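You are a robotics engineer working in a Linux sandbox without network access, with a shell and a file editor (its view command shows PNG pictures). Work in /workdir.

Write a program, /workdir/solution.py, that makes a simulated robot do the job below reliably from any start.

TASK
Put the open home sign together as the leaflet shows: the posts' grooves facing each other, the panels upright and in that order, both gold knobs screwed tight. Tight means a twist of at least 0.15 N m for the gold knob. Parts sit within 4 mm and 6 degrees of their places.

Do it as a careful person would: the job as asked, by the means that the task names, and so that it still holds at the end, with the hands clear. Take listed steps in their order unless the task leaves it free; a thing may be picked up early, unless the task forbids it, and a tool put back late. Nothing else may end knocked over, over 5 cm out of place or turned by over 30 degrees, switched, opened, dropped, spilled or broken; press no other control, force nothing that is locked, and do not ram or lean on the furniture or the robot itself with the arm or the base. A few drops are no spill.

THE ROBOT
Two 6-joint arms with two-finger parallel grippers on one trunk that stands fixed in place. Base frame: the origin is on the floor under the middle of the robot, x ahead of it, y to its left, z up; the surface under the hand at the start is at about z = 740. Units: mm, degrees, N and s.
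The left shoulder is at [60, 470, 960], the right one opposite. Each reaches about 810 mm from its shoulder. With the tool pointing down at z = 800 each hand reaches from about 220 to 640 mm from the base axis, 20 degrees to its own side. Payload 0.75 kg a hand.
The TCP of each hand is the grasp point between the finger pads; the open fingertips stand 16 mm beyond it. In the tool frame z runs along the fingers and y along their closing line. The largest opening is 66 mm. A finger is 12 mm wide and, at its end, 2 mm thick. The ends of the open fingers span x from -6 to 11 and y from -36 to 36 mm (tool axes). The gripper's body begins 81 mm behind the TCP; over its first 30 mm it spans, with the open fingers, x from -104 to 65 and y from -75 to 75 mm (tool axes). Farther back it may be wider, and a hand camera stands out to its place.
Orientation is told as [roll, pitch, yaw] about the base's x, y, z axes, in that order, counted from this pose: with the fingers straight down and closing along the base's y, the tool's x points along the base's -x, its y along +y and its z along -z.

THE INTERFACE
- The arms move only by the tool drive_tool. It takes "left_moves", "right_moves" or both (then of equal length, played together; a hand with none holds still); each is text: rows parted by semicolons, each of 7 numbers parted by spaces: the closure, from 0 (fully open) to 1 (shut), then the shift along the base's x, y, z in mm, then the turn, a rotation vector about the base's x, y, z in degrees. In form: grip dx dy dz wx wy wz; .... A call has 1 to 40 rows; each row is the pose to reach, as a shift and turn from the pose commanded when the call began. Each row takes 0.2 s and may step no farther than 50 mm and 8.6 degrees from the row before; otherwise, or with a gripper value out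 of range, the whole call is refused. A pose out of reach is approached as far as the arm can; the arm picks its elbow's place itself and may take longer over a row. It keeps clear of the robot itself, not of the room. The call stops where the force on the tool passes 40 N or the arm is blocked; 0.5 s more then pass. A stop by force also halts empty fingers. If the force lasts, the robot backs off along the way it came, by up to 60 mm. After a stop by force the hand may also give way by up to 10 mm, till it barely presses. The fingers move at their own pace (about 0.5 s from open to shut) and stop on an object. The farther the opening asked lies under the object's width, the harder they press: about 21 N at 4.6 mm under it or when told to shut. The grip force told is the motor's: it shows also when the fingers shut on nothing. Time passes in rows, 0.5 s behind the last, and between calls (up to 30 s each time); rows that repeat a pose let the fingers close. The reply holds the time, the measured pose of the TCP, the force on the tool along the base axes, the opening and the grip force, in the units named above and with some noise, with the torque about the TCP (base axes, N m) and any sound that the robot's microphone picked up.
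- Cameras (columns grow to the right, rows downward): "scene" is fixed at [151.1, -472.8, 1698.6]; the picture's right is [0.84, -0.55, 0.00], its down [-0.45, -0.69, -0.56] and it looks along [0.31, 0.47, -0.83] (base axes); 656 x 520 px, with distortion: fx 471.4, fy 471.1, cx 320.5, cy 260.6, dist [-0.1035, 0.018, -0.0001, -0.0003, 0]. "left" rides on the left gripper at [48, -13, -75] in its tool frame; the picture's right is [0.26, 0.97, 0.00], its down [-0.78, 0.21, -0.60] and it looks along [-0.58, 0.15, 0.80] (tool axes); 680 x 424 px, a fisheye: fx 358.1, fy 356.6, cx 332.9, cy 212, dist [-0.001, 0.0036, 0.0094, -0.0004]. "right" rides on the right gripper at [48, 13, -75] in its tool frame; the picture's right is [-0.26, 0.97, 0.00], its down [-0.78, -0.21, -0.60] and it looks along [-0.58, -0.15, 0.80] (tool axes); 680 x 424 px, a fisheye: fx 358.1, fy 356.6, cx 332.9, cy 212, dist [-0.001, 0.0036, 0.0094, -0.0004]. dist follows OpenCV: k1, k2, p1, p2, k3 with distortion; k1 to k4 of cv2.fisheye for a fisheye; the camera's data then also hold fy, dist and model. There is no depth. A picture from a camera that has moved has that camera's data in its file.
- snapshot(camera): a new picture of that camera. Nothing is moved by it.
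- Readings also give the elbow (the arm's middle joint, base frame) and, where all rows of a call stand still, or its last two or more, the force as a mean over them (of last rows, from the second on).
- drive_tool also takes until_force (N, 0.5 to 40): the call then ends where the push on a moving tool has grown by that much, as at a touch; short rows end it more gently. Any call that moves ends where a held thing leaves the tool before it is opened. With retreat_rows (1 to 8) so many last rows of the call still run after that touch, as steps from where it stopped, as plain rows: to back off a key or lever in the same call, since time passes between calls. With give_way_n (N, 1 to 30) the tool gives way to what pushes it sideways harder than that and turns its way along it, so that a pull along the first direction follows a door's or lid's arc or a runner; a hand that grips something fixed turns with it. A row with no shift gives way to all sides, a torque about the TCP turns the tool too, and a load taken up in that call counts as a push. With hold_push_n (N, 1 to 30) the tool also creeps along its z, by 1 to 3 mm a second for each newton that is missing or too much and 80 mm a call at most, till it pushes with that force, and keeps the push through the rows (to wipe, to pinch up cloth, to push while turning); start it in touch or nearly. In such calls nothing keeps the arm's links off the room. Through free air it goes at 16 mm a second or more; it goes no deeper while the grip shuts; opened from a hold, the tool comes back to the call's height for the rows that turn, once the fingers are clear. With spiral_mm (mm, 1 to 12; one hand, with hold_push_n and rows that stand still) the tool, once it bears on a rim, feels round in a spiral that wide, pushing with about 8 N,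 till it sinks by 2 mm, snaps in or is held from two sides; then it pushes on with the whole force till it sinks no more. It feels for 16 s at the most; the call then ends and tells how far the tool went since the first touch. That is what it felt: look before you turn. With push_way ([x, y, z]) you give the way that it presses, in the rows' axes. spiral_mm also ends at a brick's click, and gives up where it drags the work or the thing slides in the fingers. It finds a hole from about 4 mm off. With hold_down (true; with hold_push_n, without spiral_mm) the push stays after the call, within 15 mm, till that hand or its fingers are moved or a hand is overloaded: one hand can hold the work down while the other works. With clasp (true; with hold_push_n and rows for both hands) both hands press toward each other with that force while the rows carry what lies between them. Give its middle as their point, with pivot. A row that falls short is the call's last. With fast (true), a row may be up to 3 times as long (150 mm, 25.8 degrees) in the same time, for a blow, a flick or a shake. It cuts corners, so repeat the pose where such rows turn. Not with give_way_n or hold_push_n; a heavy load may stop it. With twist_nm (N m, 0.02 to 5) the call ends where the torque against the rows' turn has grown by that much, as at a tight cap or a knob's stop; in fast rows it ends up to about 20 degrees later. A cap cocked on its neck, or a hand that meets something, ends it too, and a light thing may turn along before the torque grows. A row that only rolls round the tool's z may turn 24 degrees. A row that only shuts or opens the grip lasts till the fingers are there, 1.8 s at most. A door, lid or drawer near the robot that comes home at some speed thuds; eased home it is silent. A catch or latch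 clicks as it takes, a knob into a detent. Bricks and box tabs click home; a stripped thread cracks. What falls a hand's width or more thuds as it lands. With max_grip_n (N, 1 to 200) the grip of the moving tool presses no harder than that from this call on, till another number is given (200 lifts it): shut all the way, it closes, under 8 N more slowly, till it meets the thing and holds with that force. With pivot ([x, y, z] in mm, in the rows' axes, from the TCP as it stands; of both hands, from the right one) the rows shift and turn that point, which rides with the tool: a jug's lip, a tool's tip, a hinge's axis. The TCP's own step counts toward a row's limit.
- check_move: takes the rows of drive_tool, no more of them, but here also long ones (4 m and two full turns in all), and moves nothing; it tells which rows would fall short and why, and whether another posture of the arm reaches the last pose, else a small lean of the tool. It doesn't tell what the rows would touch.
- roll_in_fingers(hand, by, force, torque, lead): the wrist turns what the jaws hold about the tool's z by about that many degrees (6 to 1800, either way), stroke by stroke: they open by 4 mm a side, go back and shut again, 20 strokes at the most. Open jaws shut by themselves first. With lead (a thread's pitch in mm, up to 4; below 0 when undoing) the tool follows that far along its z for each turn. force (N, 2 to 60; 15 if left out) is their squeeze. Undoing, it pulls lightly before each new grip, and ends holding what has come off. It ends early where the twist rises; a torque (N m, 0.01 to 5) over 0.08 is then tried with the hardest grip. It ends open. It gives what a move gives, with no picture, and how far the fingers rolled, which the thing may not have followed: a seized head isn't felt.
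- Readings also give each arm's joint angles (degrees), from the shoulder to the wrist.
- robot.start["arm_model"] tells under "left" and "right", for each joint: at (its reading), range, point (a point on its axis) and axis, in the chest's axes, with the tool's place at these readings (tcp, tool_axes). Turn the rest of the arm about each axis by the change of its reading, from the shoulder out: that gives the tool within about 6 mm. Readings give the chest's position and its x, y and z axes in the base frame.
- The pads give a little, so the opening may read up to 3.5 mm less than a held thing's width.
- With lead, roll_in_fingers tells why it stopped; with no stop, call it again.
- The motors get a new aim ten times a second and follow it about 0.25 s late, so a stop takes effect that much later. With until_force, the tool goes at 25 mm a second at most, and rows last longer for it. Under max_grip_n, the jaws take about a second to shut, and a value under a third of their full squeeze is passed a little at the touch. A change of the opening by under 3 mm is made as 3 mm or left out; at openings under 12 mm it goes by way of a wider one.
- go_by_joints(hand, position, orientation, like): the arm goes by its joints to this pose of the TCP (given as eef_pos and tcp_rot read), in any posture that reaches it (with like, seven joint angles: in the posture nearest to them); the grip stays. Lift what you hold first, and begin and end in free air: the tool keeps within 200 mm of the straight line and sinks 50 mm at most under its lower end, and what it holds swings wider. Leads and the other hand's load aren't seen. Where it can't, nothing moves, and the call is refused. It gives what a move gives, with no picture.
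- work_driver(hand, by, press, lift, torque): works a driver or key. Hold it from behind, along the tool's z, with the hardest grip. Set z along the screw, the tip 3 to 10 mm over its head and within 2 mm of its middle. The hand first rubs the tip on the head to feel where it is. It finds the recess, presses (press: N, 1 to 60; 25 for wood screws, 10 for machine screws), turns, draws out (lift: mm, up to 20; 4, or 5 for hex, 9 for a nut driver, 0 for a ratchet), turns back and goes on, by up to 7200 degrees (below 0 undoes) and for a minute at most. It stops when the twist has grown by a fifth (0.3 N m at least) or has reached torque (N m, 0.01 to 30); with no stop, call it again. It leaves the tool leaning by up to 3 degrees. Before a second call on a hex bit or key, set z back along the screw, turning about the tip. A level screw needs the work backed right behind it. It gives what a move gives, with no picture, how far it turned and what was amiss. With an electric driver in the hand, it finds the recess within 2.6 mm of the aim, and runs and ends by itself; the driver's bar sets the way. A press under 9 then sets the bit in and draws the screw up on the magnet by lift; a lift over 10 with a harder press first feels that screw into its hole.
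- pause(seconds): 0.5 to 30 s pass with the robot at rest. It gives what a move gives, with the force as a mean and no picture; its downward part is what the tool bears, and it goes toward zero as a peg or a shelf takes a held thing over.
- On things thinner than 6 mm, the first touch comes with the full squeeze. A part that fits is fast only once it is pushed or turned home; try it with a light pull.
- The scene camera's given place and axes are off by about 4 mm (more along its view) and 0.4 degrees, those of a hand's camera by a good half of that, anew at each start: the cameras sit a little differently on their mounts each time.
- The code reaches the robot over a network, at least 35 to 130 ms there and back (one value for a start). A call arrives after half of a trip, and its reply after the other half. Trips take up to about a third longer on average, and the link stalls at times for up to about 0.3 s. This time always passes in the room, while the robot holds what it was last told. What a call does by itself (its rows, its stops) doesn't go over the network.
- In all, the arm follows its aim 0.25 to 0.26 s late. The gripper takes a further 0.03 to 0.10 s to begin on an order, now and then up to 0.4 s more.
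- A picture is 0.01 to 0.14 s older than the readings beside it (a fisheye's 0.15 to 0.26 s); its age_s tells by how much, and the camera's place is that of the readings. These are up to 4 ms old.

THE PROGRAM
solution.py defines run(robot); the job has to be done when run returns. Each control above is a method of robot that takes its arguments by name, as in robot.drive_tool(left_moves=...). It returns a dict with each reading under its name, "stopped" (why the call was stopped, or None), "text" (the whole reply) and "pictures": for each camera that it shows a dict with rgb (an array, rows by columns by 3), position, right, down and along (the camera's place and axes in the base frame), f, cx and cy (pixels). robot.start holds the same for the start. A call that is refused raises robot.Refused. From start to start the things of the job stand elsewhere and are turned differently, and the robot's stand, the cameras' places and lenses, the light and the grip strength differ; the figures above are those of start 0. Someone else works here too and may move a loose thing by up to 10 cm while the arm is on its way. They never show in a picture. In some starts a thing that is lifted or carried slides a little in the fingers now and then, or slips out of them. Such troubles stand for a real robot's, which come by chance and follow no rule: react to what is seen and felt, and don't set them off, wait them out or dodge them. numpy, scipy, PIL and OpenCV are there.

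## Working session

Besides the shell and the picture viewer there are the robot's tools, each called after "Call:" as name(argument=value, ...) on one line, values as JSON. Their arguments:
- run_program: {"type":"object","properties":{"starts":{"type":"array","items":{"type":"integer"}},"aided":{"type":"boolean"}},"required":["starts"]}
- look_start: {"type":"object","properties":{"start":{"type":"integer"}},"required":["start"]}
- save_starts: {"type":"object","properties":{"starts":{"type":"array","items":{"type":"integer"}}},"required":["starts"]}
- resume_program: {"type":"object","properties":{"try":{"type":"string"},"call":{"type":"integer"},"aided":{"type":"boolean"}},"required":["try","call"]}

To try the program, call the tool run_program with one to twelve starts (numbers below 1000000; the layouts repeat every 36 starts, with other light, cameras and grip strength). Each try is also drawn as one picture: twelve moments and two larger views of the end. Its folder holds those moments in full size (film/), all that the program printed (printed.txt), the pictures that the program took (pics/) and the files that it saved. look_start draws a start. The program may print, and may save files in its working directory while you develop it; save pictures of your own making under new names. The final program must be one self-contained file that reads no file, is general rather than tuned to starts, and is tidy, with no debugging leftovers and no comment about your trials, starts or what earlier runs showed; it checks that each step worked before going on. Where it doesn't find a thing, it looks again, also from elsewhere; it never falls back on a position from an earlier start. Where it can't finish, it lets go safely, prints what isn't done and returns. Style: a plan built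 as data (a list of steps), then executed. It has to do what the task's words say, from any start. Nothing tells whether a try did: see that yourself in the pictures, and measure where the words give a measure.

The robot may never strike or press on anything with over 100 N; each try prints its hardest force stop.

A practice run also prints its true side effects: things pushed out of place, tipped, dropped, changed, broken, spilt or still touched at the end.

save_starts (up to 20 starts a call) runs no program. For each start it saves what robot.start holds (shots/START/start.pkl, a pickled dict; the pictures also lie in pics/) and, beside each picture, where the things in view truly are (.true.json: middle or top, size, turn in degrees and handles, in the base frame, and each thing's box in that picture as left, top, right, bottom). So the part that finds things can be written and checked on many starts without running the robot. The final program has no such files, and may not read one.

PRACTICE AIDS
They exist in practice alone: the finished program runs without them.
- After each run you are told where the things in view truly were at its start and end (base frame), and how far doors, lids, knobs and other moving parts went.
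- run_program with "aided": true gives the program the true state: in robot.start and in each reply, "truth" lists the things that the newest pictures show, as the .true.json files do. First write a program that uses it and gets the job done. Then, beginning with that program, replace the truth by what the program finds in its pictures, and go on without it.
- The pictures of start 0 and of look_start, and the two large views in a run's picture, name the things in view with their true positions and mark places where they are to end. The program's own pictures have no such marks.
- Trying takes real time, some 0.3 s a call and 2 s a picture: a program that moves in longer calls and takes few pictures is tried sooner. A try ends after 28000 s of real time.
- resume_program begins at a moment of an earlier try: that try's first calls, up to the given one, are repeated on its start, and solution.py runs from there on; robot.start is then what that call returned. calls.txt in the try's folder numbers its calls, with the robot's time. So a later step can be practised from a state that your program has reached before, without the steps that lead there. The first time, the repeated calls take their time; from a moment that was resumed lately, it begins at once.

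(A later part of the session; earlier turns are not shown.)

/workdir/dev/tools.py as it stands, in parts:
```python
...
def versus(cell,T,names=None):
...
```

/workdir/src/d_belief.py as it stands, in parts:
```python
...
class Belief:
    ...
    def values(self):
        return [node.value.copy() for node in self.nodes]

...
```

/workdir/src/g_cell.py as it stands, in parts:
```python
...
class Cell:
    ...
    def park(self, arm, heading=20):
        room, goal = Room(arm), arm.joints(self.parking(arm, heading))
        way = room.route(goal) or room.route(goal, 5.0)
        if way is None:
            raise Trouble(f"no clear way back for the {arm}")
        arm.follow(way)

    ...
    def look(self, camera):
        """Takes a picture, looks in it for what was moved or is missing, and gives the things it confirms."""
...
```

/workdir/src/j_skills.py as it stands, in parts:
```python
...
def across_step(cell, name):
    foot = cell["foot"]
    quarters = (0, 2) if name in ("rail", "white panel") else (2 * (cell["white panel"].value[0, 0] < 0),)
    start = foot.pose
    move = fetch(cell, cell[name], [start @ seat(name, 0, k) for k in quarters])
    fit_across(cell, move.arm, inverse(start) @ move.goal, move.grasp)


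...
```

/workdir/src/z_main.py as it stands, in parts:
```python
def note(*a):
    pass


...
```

```bash
cd /workdir; cat src/h_find.py src/i_plan.py
```

```text
# ---------------------------------------------------------------- finding things

GRID = 4.0
GRID_ORIGIN = np.array([100.0, -760.0])
GRID_POINTS = GRID_ORIGIN + np.moveaxis(np.mgrid[:230, :380], 0, -1) * GRID


class Plan:
    """A picture as seen from above, level by level, without what known bodies cover."""

    def __init__(self, picture, bodies):
        self.picture, self.levels, camera = picture, {}, picture.camera
        self.free = np.ones(picture.rgb.shape[:2], np.float32)
        eye = inverse(camera.pose)
        for _, pose, solids in bodies:
            for solid in solids:
                points = carry(pose, solid.points)
                points = ((points[:, None] + points[None]) / 2).reshape(-1, 3) if len(points) < 20 else points
                points = points[carry(eye, points)[:, 2] > 8]
                if solid.paint != TABLE and len(points) > 2:
                    spots = np.clip(camera.project(points), -2000, 2000).astype(np.int32)
                    cv2.fillConvexPoly(self.free, cv2.convexHull(spots), 0.0)

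    def layer(self, paint, height):
        """For each cell at this height: the chance of the paint less one half, 0 where nothing is seen."""
        if height not in self.levels:
            points = np.dstack([GRID_POINTS, np.full(GRID_POINTS.shape[:2], TABLE_Z + height)])
            spots = self.picture.camera.project(points)
            ahead = carry(inverse(self.picture.camera.pose), points)[..., 2] > 30
            self.levels[height] = spots, sample(self.free, spots) * ahead
        spots, free = self.levels[height]
        return (sample(self.picture.chance(paint), spots) - 0.5) * free


def patch(length, width, step=8.0):
    xs, ys = (np.linspace(-side / 2, side / 2, int(side / step) + 1) * (side > step) for side in (length, width))
    return np.array(list(itertools.product(xs, ys)))


def border(length, width, step=8.0):
    points = patch(length, width, step)
    return points[(np.abs(points) > np.array([length, width]) / 2 - 0.1).any(1)]


def pattern(cell, thing):
    """Marks (paint, heights, points, weight) that tell the thing from above; a mark fits at any of its heights."""
    if thing.kind == "leaflet":
        half, slope = LEAFLET_WIDTH / 2, LEAFLET_LEAN / LEAFLET_HEIGHT
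        marks = [(TABLE, [0], patch(LEAFLET_WIDTH, 0) - (0, 10), 1.5)]
        for z in (8, 45, 90, 170):
            marks.append((WHITE, [z], patch(LEAFLET_WIDTH - 20, 0) + (0, z * slope), 0.4))
            marks.append((WHITE, [z], np.array([(x, z * slope) for x in (8 - half, half - 8)]), 0.15))
            marks.append((WHITE, [z], np.array([(x, z * slope) for x in (-12 - half, half + 12)]), -0.15))
        return marks
    length, width, height = np.ptp(thing.solids[0].points, axis=0)
    paint, top = thing.solids[0].paint, round(height)
    marks = [(paint, [top], patch(length - 10, width - 10, min(8, width / 5)), 1.0),
             (TABLE, [0, top], border(length + 16, width + 16), 1.0)]
    if thing.kind == "foot":
        marks.append((GOLD, [top], np.vstack([border(27, 27, 6) + (x, 0) for x in (-SOCKET_X, SOCKET_X)]), 0.5))
    for part in cell.family(thing)[1:]:
        length, _, height = np.ptp(part.hull.points, axis=0)
        points = carry(part.value, np.c_[patch(length - 14, 0), patch(length - 14, 0)[:, 0] * 0])[:, :2]
        shares = (0.5, 0.8) if part.kind == "post" else (0.75,)
        marks += [(part.solids[0].paint, [round(part.value[2, 3] + height * share)], points, 0.25) for share in shares]
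    return marks


def candidates(plan, marks, turns, allowed):
    """The poses on the table that suit the marks best, with their scores between -1 and 1."""
    layers = [np.max([plan.layer(paint, height) for height in heights], 0).astype(np.float32)
              for paint, heights, _, _ in marks]
    best, best_yaw = np.full(allowed.shape, -1.0), np.zeros(allowed.shape)
    for yaw in turns:
        score = 0
        for layer, (_, _, points, weight) in zip(layers, marks):
            cells = np.round(points @ about_z(yaw)[:2, :2].T / GRID).astype(int)
            reach = np.abs(cells).max()
            kernel = np.zeros((2 * reach + 1, 2 * reach + 1), np.float32)
            np.add.at(kernel, tuple((cells + reach).T), weight / len(cells))
            score = score + cv2.filter2D(layer, -1, kernel, borderType=cv2.BORDER_CONSTANT)
        score = np.where(allowed, 2 * score / sum(abs(mark[3]) for mark in marks), -1)
        best_yaw[score > best], best = yaw, np.maximum(best, score)
    peaks = np.argwhere((best == ndimage.maximum_filter(best, 9)) & (best > 0))
    found = [(best[i, j], flat(*GRID_POINTS[i, j], TABLE_Z, best_yaw[i, j])) for i, j in peaks]
    return sorted(found, key=lambda candidate: -candidate[0])[:3]


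def find_table(cell, picture):
    """Takes the table's top as the convex hull of what the scene camera shows of it."""
    top = ndimage.binary_opening(Plan(picture, []).layer(TABLE, 0) > 0, iterations=3)
    labels, count = ndimage.label(top)
    areas = ndimage.sum(top, labels, np.arange(1, count + 1))
    if count and areas.max() > 3000:
        points = GRID_POINTS[np.isin(labels, 1 + np.flatnonzero(areas > 600))]
        if cell.table is not None:
            points = np.vstack([points, cell.table.points[:, :2]])
        corners = cv2.approxPolyDP(cv2.convexHull(points.astype(np.float32)), 4.0, True)[:, 0]
        cell.table = Solid([(x, y, z) for x, y in corners for z in (TABLE_Z - 400, TABLE_Z - 0.1)], TABLE, False)


def on_table(cell, points):
    """How far inside the table's edge these places lie."""
    return -cell.table.distance(np.concatenate([points[..., :2], points[..., :1] * 0 + TABLE_Z - 200], -1))


def stock(cell, holder):
    """Puts into the belief what the block or the stand holds at the start."""
    if holder.kind == "block":
        load = [(name, frame((0, y, BLOCK_FLOOR))) for name, y in
                (("first post", -BLOCK_HOLE_Y), ("second post", BLOCK_HOLE_Y))]
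    else:
        load = [(name, frame((0, y, SLOT_FLOOR))) for name, (_, _, y) in PANELS.items() if holder.kind == "stand"]
    for name, pose in load:
        cell[name].put(holder, pose, spread((1.5 if holder.kind == "stand" else 0.4, 0.4, 0.3), 0.5))
        cell[name].known = True


def find(cell, picture, thing):
    """Looks for a thing that stands on the table: all over it, or near where it was if it was known."""
    if cell.table is None or thing.kind in ("post", *PANELS):
        return False
    belief, known, family = cell.belief, thing.known, cell.family(thing)
    allowed = on_table(cell, GRID_POINTS) > 0
    turns = np.arange(0, 2 * np.pi if thing.kind in ("stand", "leaflet") else np.pi, 4 * DEG) - np.pi
    if known:
        allowed &= np.linalg.norm(GRID_POINTS - thing.place[:2], axis=2) < 150
        turns = yaw_of(thing.pose) + np.arange(-88, 89, 4) * DEG
    else:
        stock(cell, thing)
        family = cell.family(thing)
    plan = Plan(picture, [body for body in cell.bodies() if body[0] not in family])
    start, cov = belief.values(), belief.cov.copy()
    for score, pose in candidates(plan, pattern(cell, thing), [0.0] if thing.kind == "knob" else turns, allowed):
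        if score > 0.3:
            thing.known = True
            thing.put(None, pose, spread((6, 6, 0.1), (0.05, 0.05, 0 if thing.kind == "knob" else 3)))
            if thing.kind == "leaflet" or thing in cell.fit(picture, family)[0]:
                return True
            belief.restore(start)
            belief.cov = cov.copy()
    for member in family:
        member.known = known
    return False


# ---------------------------------------------------------------- choosing grasps

Move = namedtuple("Move", "cost arm grasp goal")
Handling = namedtuple("Handling", "width opening lift hover")

# Width between the fingers, their opening on the way in, the lift that frees the part, its hover over the seat.
HANDLING = {
    "post": Handling(POST_WIDTH, 46.0, 36.0, 30.0),
    "rail": Handling(RAIL_SIZE[1], 52.0, 25.0, 25.0),
    "knob": Handling(2 * KNOB_RADIUS, 50.0, 25.0, 16.0),
    "white panel": Handling(PANEL_THICKNESS, 30.0, 26.0, 164.0),
    "blue panel": Handling(PANEL_THICKNESS, 30.0, 26.0, 132.0),
    "red panel": Handling(PANEL_THICKNESS, 30.0, 26.0, 64.0),
}
POST_TOP = SOCKET_FLOOR + POST_HEIGHT
SEAT_HEIGHTS = {"post": SOCKET_FLOOR, "white panel": 24.0, "blue panel": 56.0, "red panel": 124.0,
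                "rail": POST_TOP, "knob": POST_TOP + RAIL_SIZE[2]}
RELAY_COST = {"post": 4.0, "knob": 2.0, "rail": 4.0}


def seat(kind, end=0, quarters=0):
    """A part's pose in the foot's frame; end is -1 or 1 for the posts and knobs, whose x then points inward."""
    return flat(end * SOCKET_X, 0, SEAT_HEIGHTS[kind], (quarters + 2 * (end > 0)) * np.pi / 2)


def hand_skin(opening):
    return np.vstack([ARM_SKINS[2]] + [FINGER_SKINS[sign] + (0, sign * opening / 2, 0) for sign in (1, -1)])


def shortfall(kind, grasp):
    """How far above its seat a panel has to be let go so that the hand stays off the posts."""
    points = carry(seat(kind) @ grasp, hand_skin(HANDLING[kind].opening))
    near = points[(np.abs(np.abs(points[:, 0]) - SOCKET_X) < POST_WIDTH / 2 + 9) & (np.abs(points[:, 1]) < 19)]
    return max(0.0, SOCKET_FLOOR + STUD_TOP + 7 - near[:, 2].min()) if len(near) else 0.0


def grasp_choices(kind):
    """Tool poses in a part's frame, and what each costs."""
    tilts, offsets, yaws, pad = (-30, -20, -10, 0, 10, 20, 30, 40), (0,), (0, 180), PAD
    if kind == "post":
        height, yaws = 122.0, (0, 90, 180, 270)
    elif kind == "knob":
        height, yaws, tilts, pad = 9.5, range(0, 360, 20), (0, 15, 30, 42, 52), PAD * (0.3, 0, 1)
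    elif kind == "rail":
        height, offsets = 9.0, (-45, -22, 0, 22, 45)
    else:
        height, offsets = PANELS[kind][1] - 9.0, (-40, -25, -12, 0, 12, 25, 40)
    poses, costs = [], []
    for tilt, offset, yaw in itertools.product(tilts, offsets, yaws):
        poses.append(frame((offset, 0, height), about_z(yaw * DEG) @ about_y(-tilt * DEG) @ TOOL_DOWN) @ frame(-pad))
        cost = 0.4 * (tilt / 20) ** 2 + 0.6 * (offset / 40) ** 2 + 0.4 * (kind == "post" and yaw % 180 != 0)
        costs.append(cost + (0.04 * shortfall(kind, poses[-1]) if kind in PANELS else 0))
    return np.array(poses), np.array(costs)


GRASPS = {kind: grasp_choices(kind) for kind in HANDLING}


def strain(arm, tools, rise, spare):
    """Cost of working at these tool poses and at rise mm above them; infinite out of reach."""
    cost = 0
    for poses in (tools, raised(tools, rise)):
        span = arm.link.span(arm.unbent(poses))
        near = span < arm.STRETCH - spare
        near[near] = arm.reaches(poses[near], spare)
        cost = np.maximum(cost, np.where(near, np.square(np.maximum(span - 555, 0) / 40), np.inf))
    return cost


def holds(cell, kind, poses, rise, spare=0.0):
    """Cost of holding a part at these poses: the two last axes are for the arm and the grasp."""
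    tools = poses[..., None, :, :] @ GRASPS[kind][0]
    return np.stack([strain(arm, tools, rise, spare) for arm in cell.arms.values()], -2) + GRASPS[kind][1] / 2


def takes(cell, thing, spare=0.0):
    """Cost of taking the thing from where it is, for each arm and grasp; the hand must have room."""
    pose, handling = thing.pose, HANDLING[thing.kind]
    cost = holds(cell, thing.kind, pose, handling.lift, spare)
    for arm, costs in zip(cell.arms.values(), cost):
        room = Room(arm, (thing, thing.parent, arm.other, "table"), handling.opening, loaded=False)
        for k in np.flatnonzero(np.isfinite(costs)):
            tool = pose @ GRASPS[thing.kind][0][k]
            clearance = room.clearance(arm.joints(tool), 20)
            low = carry(tool, ARM_SKINS[2])[:, 2].min() - TABLE_Z
            costs[k] += np.inf if min(clearance, low) < 4 else (20 - clearance) / 10
    return cost


def puts(cell, kind, poses, spare=0.0):
    """Cost of fitting a part at these seats; a knob needs the tool upright."""
    cost = holds(cell, kind, poses, HANDLING[kind].hover, spare)
    return np.where(GRASPS[kind][0][:, 2, 2] < -0.999, cost, np.inf) if kind == "knob" else cost


def least(cost):
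    return cost.min((-2, -1))


def moves(cell, thing, goals, rests=()):
    """First moves that bring the thing to one of the goals, at once or by way of a rest; best first."""
    kind, take, goals = thing.kind, takes(cell, thing), np.array(goals)
    put = puts(cell, kind, goals)
    cost = take + put
    if len(rests):
        rest = holds(cell, kind, np.array(rests), HANDLING[kind].lift, 5.0)
        onward = least(rest + put.min(0)) + RELAY_COST[kind]
        goals, cost = np.vstack([goals, rests]), np.vstack([cost, take + rest + onward[:, None, None]])
    arms = list(cell.arms.values())
    order = np.argsort(cost, axis=None)[:np.isfinite(cost).sum()][:60]
    return [Move(cost[g, a, k], arms[a], GRASPS[kind][0][k], goals[g])
            for g, a, k in zip(*np.unravel_index(order, cost.shape))]


# ---------------------------------------------------------------- where to build, and how to get the foot there

def floor_space(cell, ignore):
    """For each cell of the grid, the distance to the nearest thing on the table."""
    taken = np.zeros(GRID_POINTS.shape[:2], np.uint8)
    for thing in cell.known():
        if thing not in ignore and not isinstance(thing.parent, Arm):
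            corners = (carry(thing.pose, thing.hull.points)[:, :2] - GRID_ORIGIN) / GRID
            cv2.fillConvexPoly(taken, cv2.convexHull(np.round(corners[:, ::-1]).astype(np.int32)), 1)
    return (ndimage.distance_transform_edt(taken == 0) * GRID).astype(np.float32)


def at_places(field, places):
    return sample(field, (places[..., ::-1] - GRID_ORIGIN[::-1]) / GRID)


def poses_of(states):
    """Poses on the table from rows of x, y and yaw."""
    poses = np.tile(np.eye(4), states.shape[:-1] + (1, 1))
    poses[..., :2, 3], poses[..., 2, 3] = states[..., :2], TABLE_Z
    poses[..., 0, 0] = poses[..., 1, 1] = np.cos(states[..., 2])
    poses[..., 1, 0], poses[..., 0, 1] = np.sin(states[..., 2]), -np.sin(states[..., 2])
    return poses


def spread_out(states, points):
    """Where the points of a flat shape lie for each state."""
    places = states[..., None, 0] + 1j * states[..., None, 1] + np.exp(1j * states[..., None, 2]) * (points @ (1, 1j))
    return np.stack([places.real, places.imag], -1)


Tow = namedtuple("Tow", "arm end states")


class Siting:
    """Finds a place for the foot from which the arms can do everything, and the tows that lead there.

    The foot is towed by shut fingertips in a socket. It follows like a trailer.
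    """

    CELL = np.array([16.0, 16.0, 7.5 * DEG])
    CORNER = np.array([240.0, -320.0, 0.0])
    SHAPE = (22, 41, 24)
    RIM = border(*FOOT_SIZE[:2], 24.0)
    TRAILER, STEP = 250.0, 12.0

    def __init__(self, cell):
        self.cell, self.foot = cell, cell["foot"]
        self.knobs = [thing for thing in cell.known() if thing.kind == "knob"]
        self.space = floor_space(cell, self.knobs + [self.foot])
        self.edge = on_table(cell, GRID_POINTS).astype(np.float32)
        self.take = {thing: takes(cell, thing, 3.0) for thing in cell.known() if thing.kind in HANDLING}
        states = self.CORNER + np.moveaxis(np.indices(self.SHAPE), 0, -1) * self.CELL
        cost = self.work(states.reshape(-1, 3), 6.0).reshape(self.SHAPE)
        worst = ndimage.maximum_filter(cost, 3, mode=("nearest", "nearest", "wrap"))
        self.costs = (cost + np.minimum(worst, cost + 5)) / 2

    def state(self):
        return np.r_[self.foot.place[:2], yaw_of(self.foot.pose)]

    def work(self, states, spare):
        """What it costs to build the sign with the foot in these states."""
        cell, rim = self.cell, spread_out(states, self.RIM)
        fit = (at_places(self.space, rim).min(1) > 2 * spare) & (at_places(self.edge, rim).min(1) > spare - 4)
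        ends = spread_out(states, np.array([(-SOCKET_X, 0), (SOCKET_X, 0)]))
        reach = [np.linalg.norm(ends - arm.link.shoulder[:2], axis=2) for arm in cell.arms.values()]
        fit &= np.minimum(*reach).max(1) < 580
        feet = poses_of(states[fit])
        cost = self.post_work(feet, spare)
        for end in (-1, 1):
            cost = cost + least(puts(cell, "knob", feet @ seat("knob", end), spare))
        cost = cost + np.minimum(*[least(self.take[cell["rail"]] + puts(cell, "rail", feet @ seat("rail", 0, quarters), spare))
                                   for quarters in (0, 2)])
        cost = cost + np.minimum(*[sum(least(self.take[cell[name]] + puts(cell, name, feet @ seat(name, 0, quarters), spare))
                                       for name in PANELS) for quarters in (0, 2)])
        costs = np.full(len(states), np.inf)
        costs[fit] = cost
        return costs

    def post_work(self, feet, spare):
        posts = [take for thing, take in self.take.items() if thing.kind == "post"]
        put = {end: [puts(self.cell, "post", feet @ seat("post", end, quarters), spare) for quarters in range(4)]
               for end in (-1, 1)}

        def cost(take, end, free_ends):
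            relays = [least(take + rest) + least(rest + put[end][0]) for other in free_ends for rest in put[other]]
            return np.minimum(least(take + put[end][0]), np.min(relays, 0) + RELAY_COST["post"])

        return np.min([cost(first, end, (-1, 1)) + cost(second, -end, (-end,))
                       for first, second in (posts, posts[::-1]) for end in (-1, 1)], 0)

    def index(self, states):
        cells = np.round((states - self.CORNER) / self.CELL).astype(int)
        return np.ravel_multi_index(np.moveaxis(cells, -1, 0), self.SHAPE, mode=("clip", "clip", "wrap"))

    def crossed(self, states):
        """For each knob, whether the foot would come too near it."""
        to = np.array([knob.place[:2] @ (1, 1j) for knob in self.knobs]) - (states[..., :2] @ (1, 1j))[..., None]
        to = to * np.exp(-1j * states[..., 2:])
        return np.hypot(np.maximum(np.abs(to.real) - FOOT_SIZE[0] / 2, 0), np.maximum(np.abs(to.imag) - FOOT_SIZE[1] / 2, 0)) < 30

    def rays(self, states, steps=22):
        """The states along straight tows from each state, by either socket, in every direction."""
        ends, ways = np.array([-1, 1])[:, None], np.exp(2j * np.pi * np.arange(24) / 24)
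        axis = (np.exp(1j * states[:, 2])[:, None, None] * ends) * np.ones(24)
        pin = (states[:, :2] @ (1, 1j))[:, None, None] + axis * SOCKET_X
        out, pins, steady = [], [], (axis * ways.conj()).real > -0.6
        for _ in range(steps):
            wheel, pin = pin - axis * self.TRAILER, pin + ways * self.STEP
            axis = (pin - wheel) / np.abs(pin - wheel)
            middle = pin - axis * SOCKET_X
            out.append(np.stack([middle.real, middle.imag, np.angle(axis * ends)], -1))
            pins.append(np.stack([pin.real, pin.imag], -1))
        return np.stack(out, 3), np.stack(pins, 3), steady

    def tows(self, holding=None):
        """Best first: the cost of towing and building, and the tows. holding is the (arm, end) now in a socket."""
        arms, start = list(self.cell.arms.values()), self.state()
        posts = np.array([thing.place[:2] for thing in self.take if thing.kind == "post"])
        rim = spread_out(start, self.RIM)
        room, edge = min(14.0, at_places(self.space, rim).min() - 1), min(-20.0, at_places(self.edge, rim).min() - 1)
        good = self.costs < self.costs.min() + 3
        farness = ndimage.distance_transform_edt(~np.tile(good, 3), (16, 16, 25))[..., self.SHAPE[2]:2 * self.SHAPE[2]]
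        beam, results = [(0.0, start, np.zeros(len(self.knobs), bool), holding, [])], []
        for _ in range(4):
            paid, states, cleared, hands, paths = zip(*beam)
            rays, pins, steady = self.rays(np.array(states))
            rim = spread_out(rays, self.RIM)
            space = at_places(self.space, rim).min(-1)
            free = steady[..., None] & (space > room) & (at_places(self.edge, rim).min(-1) > edge)
            free &= np.linalg.norm(pins[..., None, :] - posts, axis=-1).min(-1) > 80
            crossed = np.logical_or.accumulate(self.crossed(rays), 3) | np.array(cleared)[:, None, None, None]
            cost = np.array(paid)[:, None, None, None] + np.cumsum(0.06 + 0.01 * np.maximum(28 - space, 0), 3)
            cost = cost + RELAY_COST["knob"] * (crossed.sum(-1) - np.sum(cleared, 1)[:, None, None, None])
            by_arm = []
            for arm in arms:
                distance = np.linalg.norm(pins - arm.link.shoulder[:2], axis=-1)
                change = np.array([[0.4 if hand == (arm, end) else 1.5 for end in (-1, 1)] for hand in hands])
                far = np.maximum.accumulate(np.where(free & (distance < 625), np.maximum(distance - 580, 0) / 40, np.inf), 3)
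                by_arm.append(cost + far + change[..., None, None])
            cost, which, cells = np.min(by_arm, 0), np.argmin(by_arm, 0), self.index(rays)

            def entry(k):
                b, e, _, n = k = np.unravel_index(k, cost.shape)
                tow = Tow(arms[which[k]], 2 * e - 1, np.vstack([states[b], rays[k[:3]][:n + 1]]))
                return cost[k], rays[k], crossed[k], tow[:2], paths[b] + [tow]

            total = (cost + self.costs.flat[cells]).ravel()
            results += [(total[k], entry(k)[4]) for k in np.argsort(total)[:12] if np.isfinite(total[k])]
            order = np.argsort((cost + 0.02 * farness.flat[cells]).ravel())[:np.isfinite(cost).sum()]
            coarse = np.round(rays.reshape(-1, 3)[order] / (self.CELL * 1.7)) @ (1e6, 1e3, 1)
            beam = [entry(k) for k in order[np.sort(np.unique(coarse, return_index=True)[1])[:150]]]
            if not beam:
                break
        return sorted(results, key=lambda result: result[0])
```

```bash
cd /workdir; cat src/j_skills.py src/z_main.py; cat dev/build.py dev/harness.py dev/tools.py dev/lib.py dev/common.py dev/ed.py dev/t9.py
```

```text
# ---------------------------------------------------------------- getting to know the table

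def calibrate(cell, arm, views):
    """Looks at the table from several sides, which tells the errors of the arm and of its camera."""
    unknowns = np.eye(len(cell.belief.cov))
    wanted = np.vstack([unknowns[arm.offsets.part] * 200, unknowns[arm.camera.part][:3]])
    near = [thing for thing in cell.outlined() if thing.parent is None and thing.kind != "knob"]
    near.sort(key=lambda thing: size(thing.place - arm.link.shoulder))
    good = 0
    for attempt in range(views * 2):
        focus = near[attempt % min(3, len(near))].place
        good += bool(cell.take_view(arm, focus, wanted, 40.0 if good else 70.0))
        if good == views:
            return
    raise Trouble(f"the camera of the {arm} doesn't find the table's things")


def survey(cell):
    for heading in (20, 70, -5):
        for arm in cell.arms.values():
            cell.park(arm, heading)
        cell.look(cell.scene)
        if len(cell.known()) == len(cell.things):
            break
    for arm in cell.arms.values():
        calibrate(cell, arm, 5)
        cell.park(arm)


# ---------------------------------------------------------------- taking and putting down

def corners(thing):
    """The ends of the part's underside."""
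    return np.array([(x, 0, 0) for x in thing.hull.points[[0, -1], 0]])


def unsettle(thing):
    """Allows for a thing on the table, and what carries it, having moved a little."""
    (thing.parent or thing).loosen(spread((3, 3, 0), (0, 0, 0 if thing.kind == "knob" else 1.5)))
    if thing.parent:
        thing.loosen(spread((1.5 if thing.kind in PANELS else 0.3, 0.3, 0.2), 0.5))


def backed(tool, by):
    return tool @ frame((0, 0, -by))


def come_close(cell, arm, thing, grasp):
    """Brings the open hand before the thing and makes sure of its pose. False if it has been moved."""
    before = thing.pose
    cell.go(arm, backed(before @ grasp, 50))
    unsettle(thing)
    seen = cell.look(arm.camera)
    pad = carry(grasp, [PAD, PAD + (30, 0, 0)])
    for _ in range(3):
        wanted = thing.slopes(arm, pad)
        if thing in seen and cell.doubt(wanted) < 0.9:
            break
        seen = cell.take_view(arm, carry(thing.pose, pad[0]), wanted)
    if thing not in seen:
        raise Trouble(f"the {thing} is not to be seen")
    return size(gap(before, thing.pose) * (1, 1, 1, 100, 100, 100)) < 15


def take(cell, arm, thing, grasp):
    handling = HANDLING[thing.kind]
    if size(gap(arm.pose, backed(thing.pose @ grasp, 50))) > 20:
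        cell.go(arm, backed(thing.pose @ grasp, 50))
    arm.grip(handling.opening)
    arm.slide(backed(thing.pose @ grasp, 30))
    arm.slide(backed(thing.pose @ grasp, 3), 8.0)
    arm.aim(thing.pose @ grasp, tolerance=0.7)
    arm.grip(0)
    note("gripped", thing, arm.opening, arm.miss(thing.pose @ grasp, [PAD]))
    if abs(arm.opening - handling.width + 1.5) > 3.5:
        arm.grip(handling.opening)
        arm.slide(backed(arm.pose, 50))
        raise Trouble(f"the fingers didn't close on the {thing}")
    holder, arm.held = thing.parent, thing
    thing.hang_on(arm)
    thing.loosen(spread((0.5, 1.5, 0.5), (1.5, 1.0, 2.0)), grasp)
    thing.expect(arm, grasp, spread((np.inf, 0.3, np.inf), (0.6, np.inf, 0.6)))
    arm.slide(raised(arm.pose, handling.lift), 6.0)
    if holder:
        holder.loosen(spread((1.5, 1.5, 0), (0, 0, 0.7)))


def let_go(cell, arm, parent):
    thing, handling = arm.held, HANDLING[arm.held.kind]
    arm.send([arm.q + arm.lag(arm.q, 0)] * 2)
    arm.grip(handling.opening)
    arm.held = None
    thing.hang_on(parent)


def withdraw(arm, by):
    """Draws the hand back along its fingers, and in towards the shoulder as far as its reach demands."""
    arm.slide(backed(arm.pose, by), 10.0)


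def tool_for(thing, pose):
    """The tool's pose that puts the held thing at this one."""
    return pose @ inverse(thing.value)


def size_up(cell, arm, target, points, enough):
    """Has the other hand look till it is sure how the held part lies to its target."""
    thing, focus = arm.held, carry(arm.held.pose, points.mean(0))
    thing.loosen(spread(1.0, 0.7), inverse(thing.value))
    for attempt in range(5):
        wanted = np.vstack([thing.slopes(other, [point])[:2] for other, point in zip(target, points)])
        if attempt >= 2 and cell.doubt(wanted) < enough:
            return
        seen = cell.take_view(arm.other, focus, wanted)
        note("view", thing, thing in seen, cell.doubt(wanted))


def lower(arm, goal, press):
    """Lowers the held part straight to its goal and presses; gives how far it stays above it."""
    arm.slide(tool_for(arm.held, raised(goal, -press)), 4.0, free=False)
    return (carry(arm.held.pose, corners(arm.held)) - carry(goal, corners(arm.held)))[:, 2].max()


def fit_post(cell, arm, place):
    post, foot, points = arm.held, cell["foot"], np.zeros((1, 3))
    cell.go(arm, tool_for(post, raised(foot.pose @ place, 30)))
    unsettle(foot)
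    size_up(cell, arm, [foot], points, 0.3)
    arm.aim(tool_for(post, raised(foot.pose @ place, 23)), carry(post.value, points), 0.6)
    note("aimed", gap(foot.pose @ place, post.pose) / spread(1, 1))
    left = lower(arm, foot.pose @ place, 8)
    note("lowered", left, gap(foot.pose @ place, post.pose) / spread(1, 1))
    cell.look(arm.other.camera)
    let_go(cell, arm, foot)
    withdraw(arm, 55)
    post.loosen(spread(1.0, 1.0))
    cell.look(arm.other.camera)
    cell.look(arm.camera)
    note("placed", gap(place, post.value) / spread(1, 1))


def standing_posts(cell):
    return sorted((thing for thing in cell.family(cell["foot"]) if thing.kind == "post"), key=lambda post: post.value[0, 3])


def between_posts(cell, place):
    """A seat of the foot, shifted and turned to suit the tops of the posts."""
    foot = cell["foot"]
    first, second = (carry(post.value, UP * POST_HEIGHT) for post in standing_posts(cell))
    middle, along = (first + second) / 2, second - first
    return foot.pose @ flat(middle[0], middle[1], 0, np.arctan2(along[1], along[0])) @ place


def fit_across(cell, arm, place, grasp):
    part, foot, posts = arm.held, cell["foot"], standing_posts(cell)
    hover = HANDLING[part.kind].hover
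    points = np.array([(-SOCKET_X, 0, 0), (SOCKET_X, 0, 0)]) * place[0, 0]
    cell.go(arm, tool_for(part, raised(between_posts(cell, place), hover)))
    unsettle(foot)
    for post in posts:
        post.loosen(spread(0.1, 0.4))
    size_up(cell, arm, posts, points, 0.35)
    entry = hover - (4 if part.kind == "rail" else 19)
    arm.aim(tool_for(part, raised(between_posts(cell, place), hover - 2)), carry(part.value, points), 0.8)
    arm.aim(tool_for(part, raised(between_posts(cell, place), entry)), carry(part.value, points), 0.6)
    note("aimed", gap(between_posts(cell, place), part.pose) / spread(1, 1))
    cell.look(arm.other.camera)
    drop = shortfall(part.kind, grasp) if part.kind in PANELS else 0
    left = lower(arm, raised(between_posts(cell, place), drop), 0 if drop else 6)
    note("lowered", drop, left, gap(between_posts(cell, place), part.pose) / spread(1, 1))
    cell.look(arm.other.camera)
    let_go(cell, arm, foot)
    arm.slide(raised(arm.pose, 25 if part.kind == "rail" else POST_TOP + TABLE_Z + 40 - arm.place[2]))
    part.put(foot, place, spread(1.5, 0.7))
    cell.look(arm.other.camera)
    cell.look(arm.camera)
    note("placed", gap(place, part.value) / spread(1, 1))


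def on_stud(cell, place):
    post = standing_posts(cell)[int(place[0, 3] > 0)]
    top = carry(post.value, UP * POST_HEIGHT)
    return post, cell["foot"].pose @ shifted(place, (top - place[:3, 3]) * (1, 1, 0))


def fit_knob(cell, arm, place):
    knob, foot, points = arm.held, cell["foot"], np.zeros((1, 3))
    cell.go(arm, tool_for(knob, raised(on_stud(cell, place)[1], 16)))
    unsettle(foot)
    size_up(cell, arm, [on_stud(cell, place)[0]], points, 0.35)
    arm.aim(tool_for(knob, raised(on_stud(cell, place)[1], 9)), carry(knob.value, points), 0.5)
    note("aimed", gap(on_stud(cell, place)[1], knob.pose) / spread(1, 1))
    cell.look(arm.other.camera)
    left = lower(arm, on_stud(cell, place)[1], 3)
    note("lowered", left, gap(on_stud(cell, place)[1], knob.pose) / spread(1, 1))
    cell.look(arm.other.camera)
    for _ in range(3):
        reply = cell.call("roll_in_fingers", hand=arm.side, by=900, force=20, torque=0.25, lead=1.0)
        note("rolled", reply["stopped"], [l for l in reply["text"].split("\n") if not l.startswith(("left_", "right_", "chest"))], arm.place, arm.q / DEG, arm.opening)
        if reply["stopped"]:
            break
    arm.lose_command()
    arm.held = None
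    arm.grip(50)
    knob.put(foot, place, spread(2.0, 0.7))
    withdraw(arm, 30)
    cell.look(arm.other.camera)
    note("placed", gap(place, knob.value) / spread(1, 1))


def fetch(cell, thing, goals, rests=()):
    for _ in range(4):
        move = moves(cell, thing, goals, rests)[0]
        note("move", thing, move.cost, move.arm, "tilt", np.arccos(-move.grasp[2, 2]) / DEG, move.grasp[:3, 3])
        if not cell.parked(move.arm.other):
            cell.park(move.arm.other)
        move.arm.grip(FULL_OPENING)
        if come_close(cell, move.arm, thing, move.grasp):
            take(cell, move.arm, thing, move.grasp)
            return move
    raise Trouble(f"the {thing} doesn't stay put")


def post_step(cell, name, end):
    foot = cell["foot"]
    move = fetch(cell, cell[name], [foot.pose @ seat("post", end)])
    fit_post(cell, move.arm, seat("post", end))


def across_step(cell, name):
    foot = cell["foot"]
    quarters = (0, 2) if name in ("rail", "white panel") else (2 * (cell["white panel"].value[0, 0] < 0),)
    start = foot.pose
    move = fetch(cell, cell[name], [start @ seat(name, 0, k) for k in quarters])
    fit_across(cell, move.arm, inverse(start) @ move.goal, move.grasp)


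def knob_step(cell, name, end):
    foot = cell["foot"]
    move = fetch(cell, cell[name], [foot.pose @ seat("knob", end)])
    fit_knob(cell, move.arm, seat("knob", end))


def note(*a):
    pass


def steps(cell):
    return [(survey,), (post_step, "first post", -1), (post_step, "second post", 1),
            (across_step, "white panel"), (across_step, "blue panel"), (across_step, "red panel"), (across_step, "rail"),
            (knob_step, "first knob", -1), (knob_step, "second knob", 1)]
import sys,glob,pickle,zlib,base64,argparse
p=argparse.ArgumentParser(); p.add_argument('--resume',nargs=2); p.add_argument('--last',type=int); p.add_argument('--extra'); p.add_argument('--final',action='store_true'); a=p.parse_args()
s=''.join(open(f).read().rstrip('\n')+'\n\n\n' for f in sorted(glob.glob('/workdir/src/[a-z]_*.py'))).rstrip('\n')+'\n'
if not a.final:
    r=None
    if a.resume:
        st=pickle.load(open(f'/workdir/runs/{a.resume[0]}/log.pkl','rb'))[1]; k=int(a.resume[1])
        r=(st[k][0],k,base64.b64encode(zlib.compress(st[k][1])).decode()); print('resume at call',r[0])
    s+=open('/workdir/dev/tools.py').read()+open('/workdir/dev/harness.py').read()+f'RESUME={r!r}\nLAST={a.last}\n'
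    if a.extra: s+=open(a.extra).read()
open('/workdir/solution.py','w').write(s)
import pickle, traceback, base64, zlib, time
np.set_printoptions(precision=1,suppress=True,linewidth=200)
class Rec:
    def __init__(s,r,start): s.r=r; s.start=start; s.log=[]; s.Refused=r.Refused; s.truth=r.start.get('truth'); s.t=0
    def __getattr__(s,n):
        def f(**kw):
            o=getattr(s.r,n)(**kw); s.truth=o.get('truth') or s.truth; s.t=o.get('time_s',s.t)
            s.log.append((n,kw,{k:({c:{a:b for a,b in p.items() if a!='rgb'} for c,p in v.items()} if k=='pictures' else v) for k,v in o.items()})); return o
        return f
def note(*a): print('[%d]'%(len(REC.log)+BASE),*[('%.2f'%x if isinstance(x,float) else x) for x in a],flush=True)
def freeze(cell):
    r=cell.robot; cell.robot=None; memo={}
    for c in [cell.scene]+[a.camera for a in cell.arms.values()]: c.lens={k:v for k,v in c.lens.items() if k!='rgb'}
    ids={id(n):k for k,n in enumerate(cell.belief.nodes)}
    ref=lambda v:('node',ids[id(v)]) if id(v) in ids else v
    st=dict(cov=cell.belief.cov,table=cell.table.points if cell.table else None,
        nodes=[{k:ref(v) for k,v in vars(n).items() if k not in('belief','cell','solids','hull','link')} for n in cell.belief.nodes],
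        extra={k:v for k,v in vars(cell).items() if isinstance(v,(int,float,str,bool))},
        start={k:({c:{a:(b if a!='rgb' else b.shape) for a,b in p.items()} for c,p in v.items()} if k=='pictures' else v) for k,v in r.start.items()})
    cell.robot=r; return pickle.dumps(st)
def thaw(data,robot):
    st=pickle.loads(data)
    for p in st['start']['pictures'].values(): p['rgb']=np.zeros(p['rgb'],np.uint8)
    rec=Rec(robot,st['start']); cell=Cell(rec); cell.belief.cov=st['cov']; vars(cell).update(st['extra'])
    if st['table'] is not None: cell.table=Solid(st['table'],TABLE,False)
    for n,d in zip(cell.belief.nodes,st['nodes']):
        for k,v in d.items(): setattr(n,k,cell.belief.nodes[v[1]] if isinstance(v,tuple) and v[:1]==('node',) else v)
    return cell
_fit=Cell.fit; FITS=[]
def fit(self,picture,things):
    r=_fit(self,picture,things)
    if len(things)>4 or not r[0]:
        n=len(REC.log)+BASE; FITS.append((n,picture.camera.name,str(r)))
        if r[1]: note('astray',picture.camera.name,r[1],'seen',len(r[0]))
        cv2.imwrite('o%03d_%s.jpg'%(n,picture.camera.name),overlay(picture,2)[...,::-1],[1,88])
    return r
Cell.fit=fit
def run(robot):
    global REC,BASE
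    BASE=0; first=0
    if RESUME: BASE,first,data=RESUME; cell=thaw(zlib.decompress(base64.b64decode(data)),robot)
    else: cell=Cell(Rec(robot,robot.start))
    REC=cell.robot; states={}
    try:
        for k,(step,*args) in list(enumerate(steps(cell)))[first:LAST]:
            states[k]=(len(REC.log)+BASE,freeze(cell)); t0=time.process_time()
            note('STEP',k,step.__name__,*args); step(cell,*args)
            if REC.truth and k==0: note(versus(cell,REC.truth))
            note('cpu %.0f t %.0f'%(time.process_time()-t0,REC.t))
        states[k+1]=(len(REC.log)+BASE,freeze(cell))
    except Exception: print(traceback.format_exc()[-900:])
    pickle.dump((BASE,states,REC.log,FITS),open('log.pkl','wb'))
KIND={'black sign foot':'foot','white grooved post':'post','white times panel':'white panel','blue sale panel':'blue panel','red open home panel':'red panel','white top rail':'rail','gold knob':'knob','post block':'block','panel stand':'stand','sign leaflet':'leaflet'}
def true_pose(t):
    p=flat(t['centre'][0],t['centre'][1],t['foot_top_z'][0],t['yaw']*DEG)
    return p@frame((0,-96.5,0)) if 'leaflet' in t['name'] else p
def overlay(pic,z=1,outline=None):
    o=outline or getattr(pic,'outline',None)
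    im=cv2.resize((255*(pic.rgb/255.)**.8).astype(np.uint8),None,fx=z,fy=z,interpolation=cv2.INTER_CUBIC)
    if o is None or len(o.own)==0: return im
    sp=pic.camera.project(o.points())
    miss=getattr(o,'miss',np.zeros(len(sp))); cl=getattr(o,'clarity',np.ones(len(sp)))
    for s,m,c,cr in zip(sp,miss,cl,o.crease):
        col=(255,0,255) if c<.25 else (255,0,0) if abs(m)>1.2 else (0,120,255) if cr else (0,255,0)
        cv2.circle(im,(int(((s[0]+.5)*z-.5)*16),int(((s[1]+.5)*z-.5)*16)),14 if z>1 else 10,col,-1,cv2.LINE_AA,4)
    return im
def versus(cell,T,names=None):
    out=[]
    for th in cell.things.values():
        c=[t for t in T if KIND.get(t['name'])==th.kind]
        if not c or (names and th.name not in names): continue
        if not th.known: out.append(th.name+' MISSING'); continue
        mid=carry(th.pose,(0,96.5,132) if th.kind=='leaflet' else th.hull.middle)
        t=min(c,key=lambda t:size(t['centre']-mid)); d=mid-t['centre']
        a=0 if th.kind=='knob' else wrap(yaw_of(th.pose)-t['yaw']*DEG,np.pi if th.kind in('foot','rail') else 2*np.pi)/DEG
        out.append('%s %.1f,%.1f,%.1f/%.0f'%(th.name[:3]+th.kind[:1],*d,a))
    return ' | '.join(out)
import glob as _g, os
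os.environ.setdefault('OPENBLAS_NUM_THREADS','1')
for _f in sorted(_g.glob('/workdir/src/[a-z]_*.py')): exec(compile(open(_f).read(),_f,'exec'))
import pickle, json, time, sys
from common import load, truth, save, tile
exec(open('/workdir/dev/tools.py').read())
np.set_printoptions(precision=2,suppress=True,linewidth=200)
import pickle, json, numpy as np, cv2
def load(s): return pickle.load(open(f'/workdir/shots/{s}/start.pkl','rb'))
def truth(s):
    th={}
    for c in ['scene','left','right']:
        for t in json.load(open(f'/workdir/shots/{s}/pics/000_{c}.true.json'))['things']:
            th[(t['name'],tuple(t['centre']))]=t
    return [th[k] for k in sorted(th)]
def save(name,rgb): cv2.imwrite(f'/workdir/view/{name}.png',np.ascontiguousarray(rgb[...,::-1]) if rgb.ndim==3 else rgb)
def tile(ims,nc):
    h=max(i.shape[0] for i in ims); w=max(i.shape[1] for i in ims)
    nr=(len(ims)+nc-1)//nc
    out=np.zeros((h*nr,w*nc,3),np.uint8)
    for k,i in enumerate(ims):
        if i.ndim==2: i=np.dstack([i]*3)
        out[k//nc*h:k//nc*h+i.shape[0],k%nc*w:k%nc*w+i.shape[1]]=i
    return out
def sub(p,a,b):
    p='/workdir/'+p; s=open(p).read(); assert s.count(a)==1,(p,a,s.count(a)); open(p,'w').write(s.replace(a,b))
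def between(p,a,b,new):
    p='/workdir/'+p; s=open(p).read(); i=s.index(a); j=s.index(b,i+1) if b else len(s); open(p,'w').write(s[:i]+new+s[j:])
from lib import *
class Fake:
    def __init__(s,st): s.start=st
def truecell(s):
    st=load(s); cell=Cell(Fake(st))
    pic=Picture(cell.scene,st['pictures']['scene']['rgb']); find_table(cell,pic)
    kn=['first knob','second knob']
    for t in truth(s):
        k=KIND[t['name']]
        if k in ('post',*PANELS): continue
        th=cell[kn.pop() if k=='knob' else k]; th.put(None,true_pose(t),spread(5,1)); th.known=True; stock(cell,th)
    find(cell,pic,cell['leaflet'])
    return cell
def draw(cell,tows=(),label=''):
    k=2.4; im=np.full((int(640/k),int(1100/k),3),255,np.uint8)
    to=lambda P:np.array([[(600-p[1])/k,(820-p[0])/k] for p in P]).astype(np.int32)
    cv2.fillConvexPoly(im,cv2.convexHull(to(cell.table.points)),(170,220,220))
    for a in cell.arms.values(): cv2.circle(im,tuple(map(int,to([a.link.shoulder])[0])),int(565/k),(200,200,0),1)
    for th in cell.known(): cv2.fillConvexPoly(im,cv2.convexHull(to(carry(th.pose,th.hull.points))),{'foot':(120,120,120),'knob':(200,150,0),'block':(200,150,100),'stand':(200,150,100),'blue panel':(0,0,255),'red panel':(255,0,0)}.get(th.kind,(250,250,250)))
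    for n,t in enumerate(tows):
        cv2.polylines(im,[to(spread_out(t.states[-1],np.array([(135,50),(135,-50),(-135,-50),(-135,50)])))],True,(0,0,0) if n==len(tows)-1 else (150,150,150),1)
        cv2.polylines(im,[to(spread_out(t.states,np.array([(100.*t.end,0)]))[:,0])],False,(255,0,255) if t.arm.side=='left' else (0,130,0),2)
    cv2.putText(im,label,(2,14),0,.5,(255,0,0),1); return im
if __name__=='__main__':
  ims=[]
  for s in map(int,sys.argv[1:]):
    cell=truecell(s); t0=time.time(); S=Siting(cell); t1=time.time(); R=S.tows(); here=S.work(S.state()[None],1.0)[0]
    print(s,'%.0f+%.0fs'%(t1-t0,time.time()-t1),'here %.1f best %.1f feasible %d'%(here,S.costs.min(),np.isfinite(S.costs).sum()),'plan %.1f'%R[0][0] if R else None,[(t.arm.side[0],int(t.end),len(t.states)*12-12) for t in R[0][1]] if R else '',flush=True)
    ims.append(draw(cell,R[0][1] if R else (),'%d %.1f'%(s,R[0][0] if R else -1)))
    pickle.dump(ims[-1],open(f'/tmp/plan{s}.pkl','wb'))
```

View /workdir/start0/pics/000_scene.png

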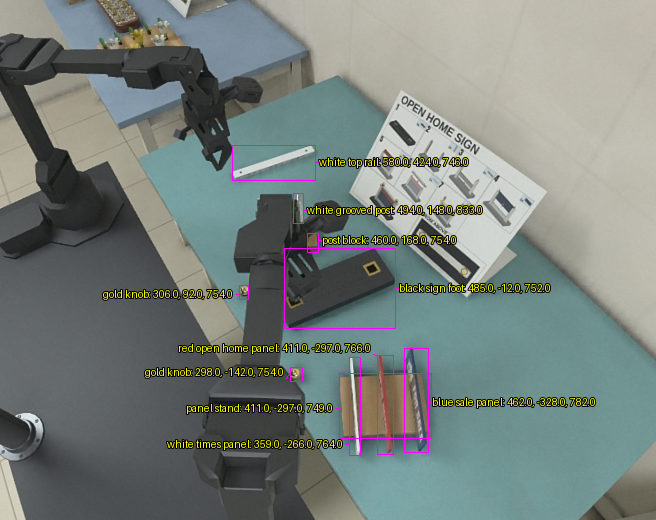

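```bash
cd /workdir; cat > /tmp/x1.py <<'E'
_steps=steps
def refind(cell):
    cell["rail"].known=False
    for arm in cell.arms.values(): cell.park(arm,70)
    cell.look(cell.scene); note(versus(cell,REC.truth))
    across_step(cell,"white panel")
def steps(cell):
    s=_steps(cell); s[3]=(refind,); return s
E
python dev/build.py --resume 013_start15 3 --last 4 --extra /tmp/x1.py
```

```text
resume at call 113
```

Call:
resume_program(try="013_start15", call=113, aided=true)

```text
start 15: the program ran to its end; ended at 381 s after 54 calls; force stops 0; side effects: none; picture: runs/014_start15/film.png
truly, at the start (base frame, mm): black sign foot middle [364.0, -29.0, 752.0], turned -63.0 degrees; white grooved post middle [346.0, 242.0, 833.0], turned -75.0 degrees; white grooved post middle [423.0, 263.0, 833.0], turned -75.0 degrees; white times panel middle [316.0, -322.0, 764.0], turned -102.0 degrees; blue sale panel middle [434.0, -347.0, 782.0], turned -102.0 degrees; red open home panel middle [375.0, -334.0, 766.0], turned -102.0 degrees; white top rail middle [433.0, 428.0, 746.0], turned -14.0 degrees; gold knob middle [476.0, 166.0, 754.0], turned 12.0 degrees; gold knob middle [501.0, 78.0, 754.0], turned -98.0 degrees; post block middle [384.0, 252.0, 754.0], turned -75.0 degrees; panel stand middle [375.0, -334.0, 749.0], turned -102.0 degrees; sign leaflet middle [759.0, 97.0, 873.0], turned -106.0 degrees
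truly, at the end (base frame, mm): black sign foot middle [364.0, -29.0, 752.0], turned -63.0 degrees; white grooved post middle [320.0, 61.0, 833.0], turned -63.0 degrees; white grooved post middle [409.0, -118.0, 833.0], turned 116.0 degrees; white times panel middle [365.0, -28.0, 780.0], turned 117.0 degrees; blue sale panel middle [434.0, -347.0, 782.0], turned -102.0 degrees; red open home panel middle [375.0, -334.0, 766.0], turned -102.0 degrees; white top rail middle [433.0, 428.0, 746.0], turned -14.0 degrees; gold knob middle [476.0, 166.0, 754.0], turned 12.0 degrees; gold knob middle [501.0, 78.0, 754.0], turned -98.0 degrees; post block middle [384.0, 253.0, 754.0], turned -75.0 degrees; sign leaflet middle [759.0, 97.0, 873.0], turned -106.0 degrees; panel stand middle [375.0, -334.0, 749.0], turned -102.0 degrees
[113] STEP 3 refind
[117] foof 4.6,1.3,-0.1/-0 | rair 6.5,2.8,0.0/-0 | firk 5.0,1.7,0.5/0 | seck 4.5,1.9,0.4/0 | firp 3.8,0.4,-1.3/0 | secp 4.5,1.7,-1.6/-0 | whiw 3.7,0.9,0.1/-0 | blub 3.5,0.2,0.1/-0 | redr 3.7,0.0,-0.0/-0
[117] move white panel 0.45 right arm tilt 20.00 [14.3  0.  31.3]
[130] gripped white panel 3.60 0.33
[136] view white panel True 1.08
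[139] view white panel True 0.72
[142] view white panel True 0.57
[145] astray left [second knob] seen 8
[145] view white panel True 0.54
[148] view white panel True 0.51
[154] aimed [  0.   -0.  144.9  -0.1  -0.1  -0.1]
[158] lowered 0.00 1.07 [ 1.   0.4  0.7  0.3 -0.  -0.2]
[167] placed [ 0.   1.   0.5  0.7  0.1 -0.4]
[167] cpu 8 t 381
```

View /workdir/runs/014_start15/film.png

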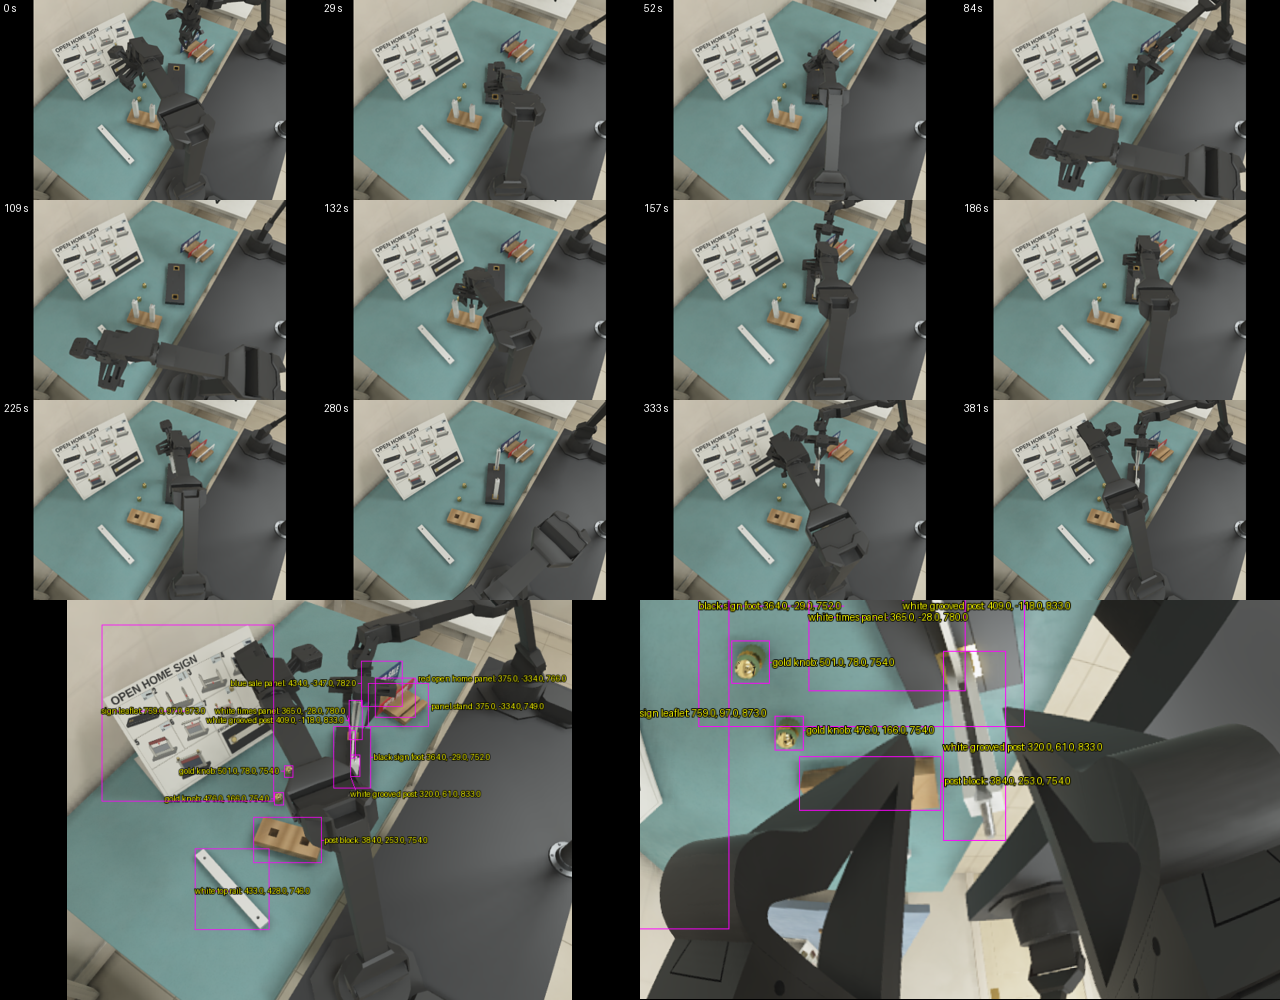

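```bash
cd /workdir; ls runs/014_start15; python dev/build.py --resume 014_start15 4 --last 8
```

```text
calls.txt
film
film.png
log.pkl
o117_scene.jpg
o121_right.jpg
o124_right.jpg
o136_left.jpg
o139_left.jpg
o142_left.jpg
o145_left.jpg
o148_left.jpg
o156_left.jpg
o160_left.jpg
o165_left.jpg
o167_right.jpg
pics
printed.txt
solution.py
resume at call 167
```

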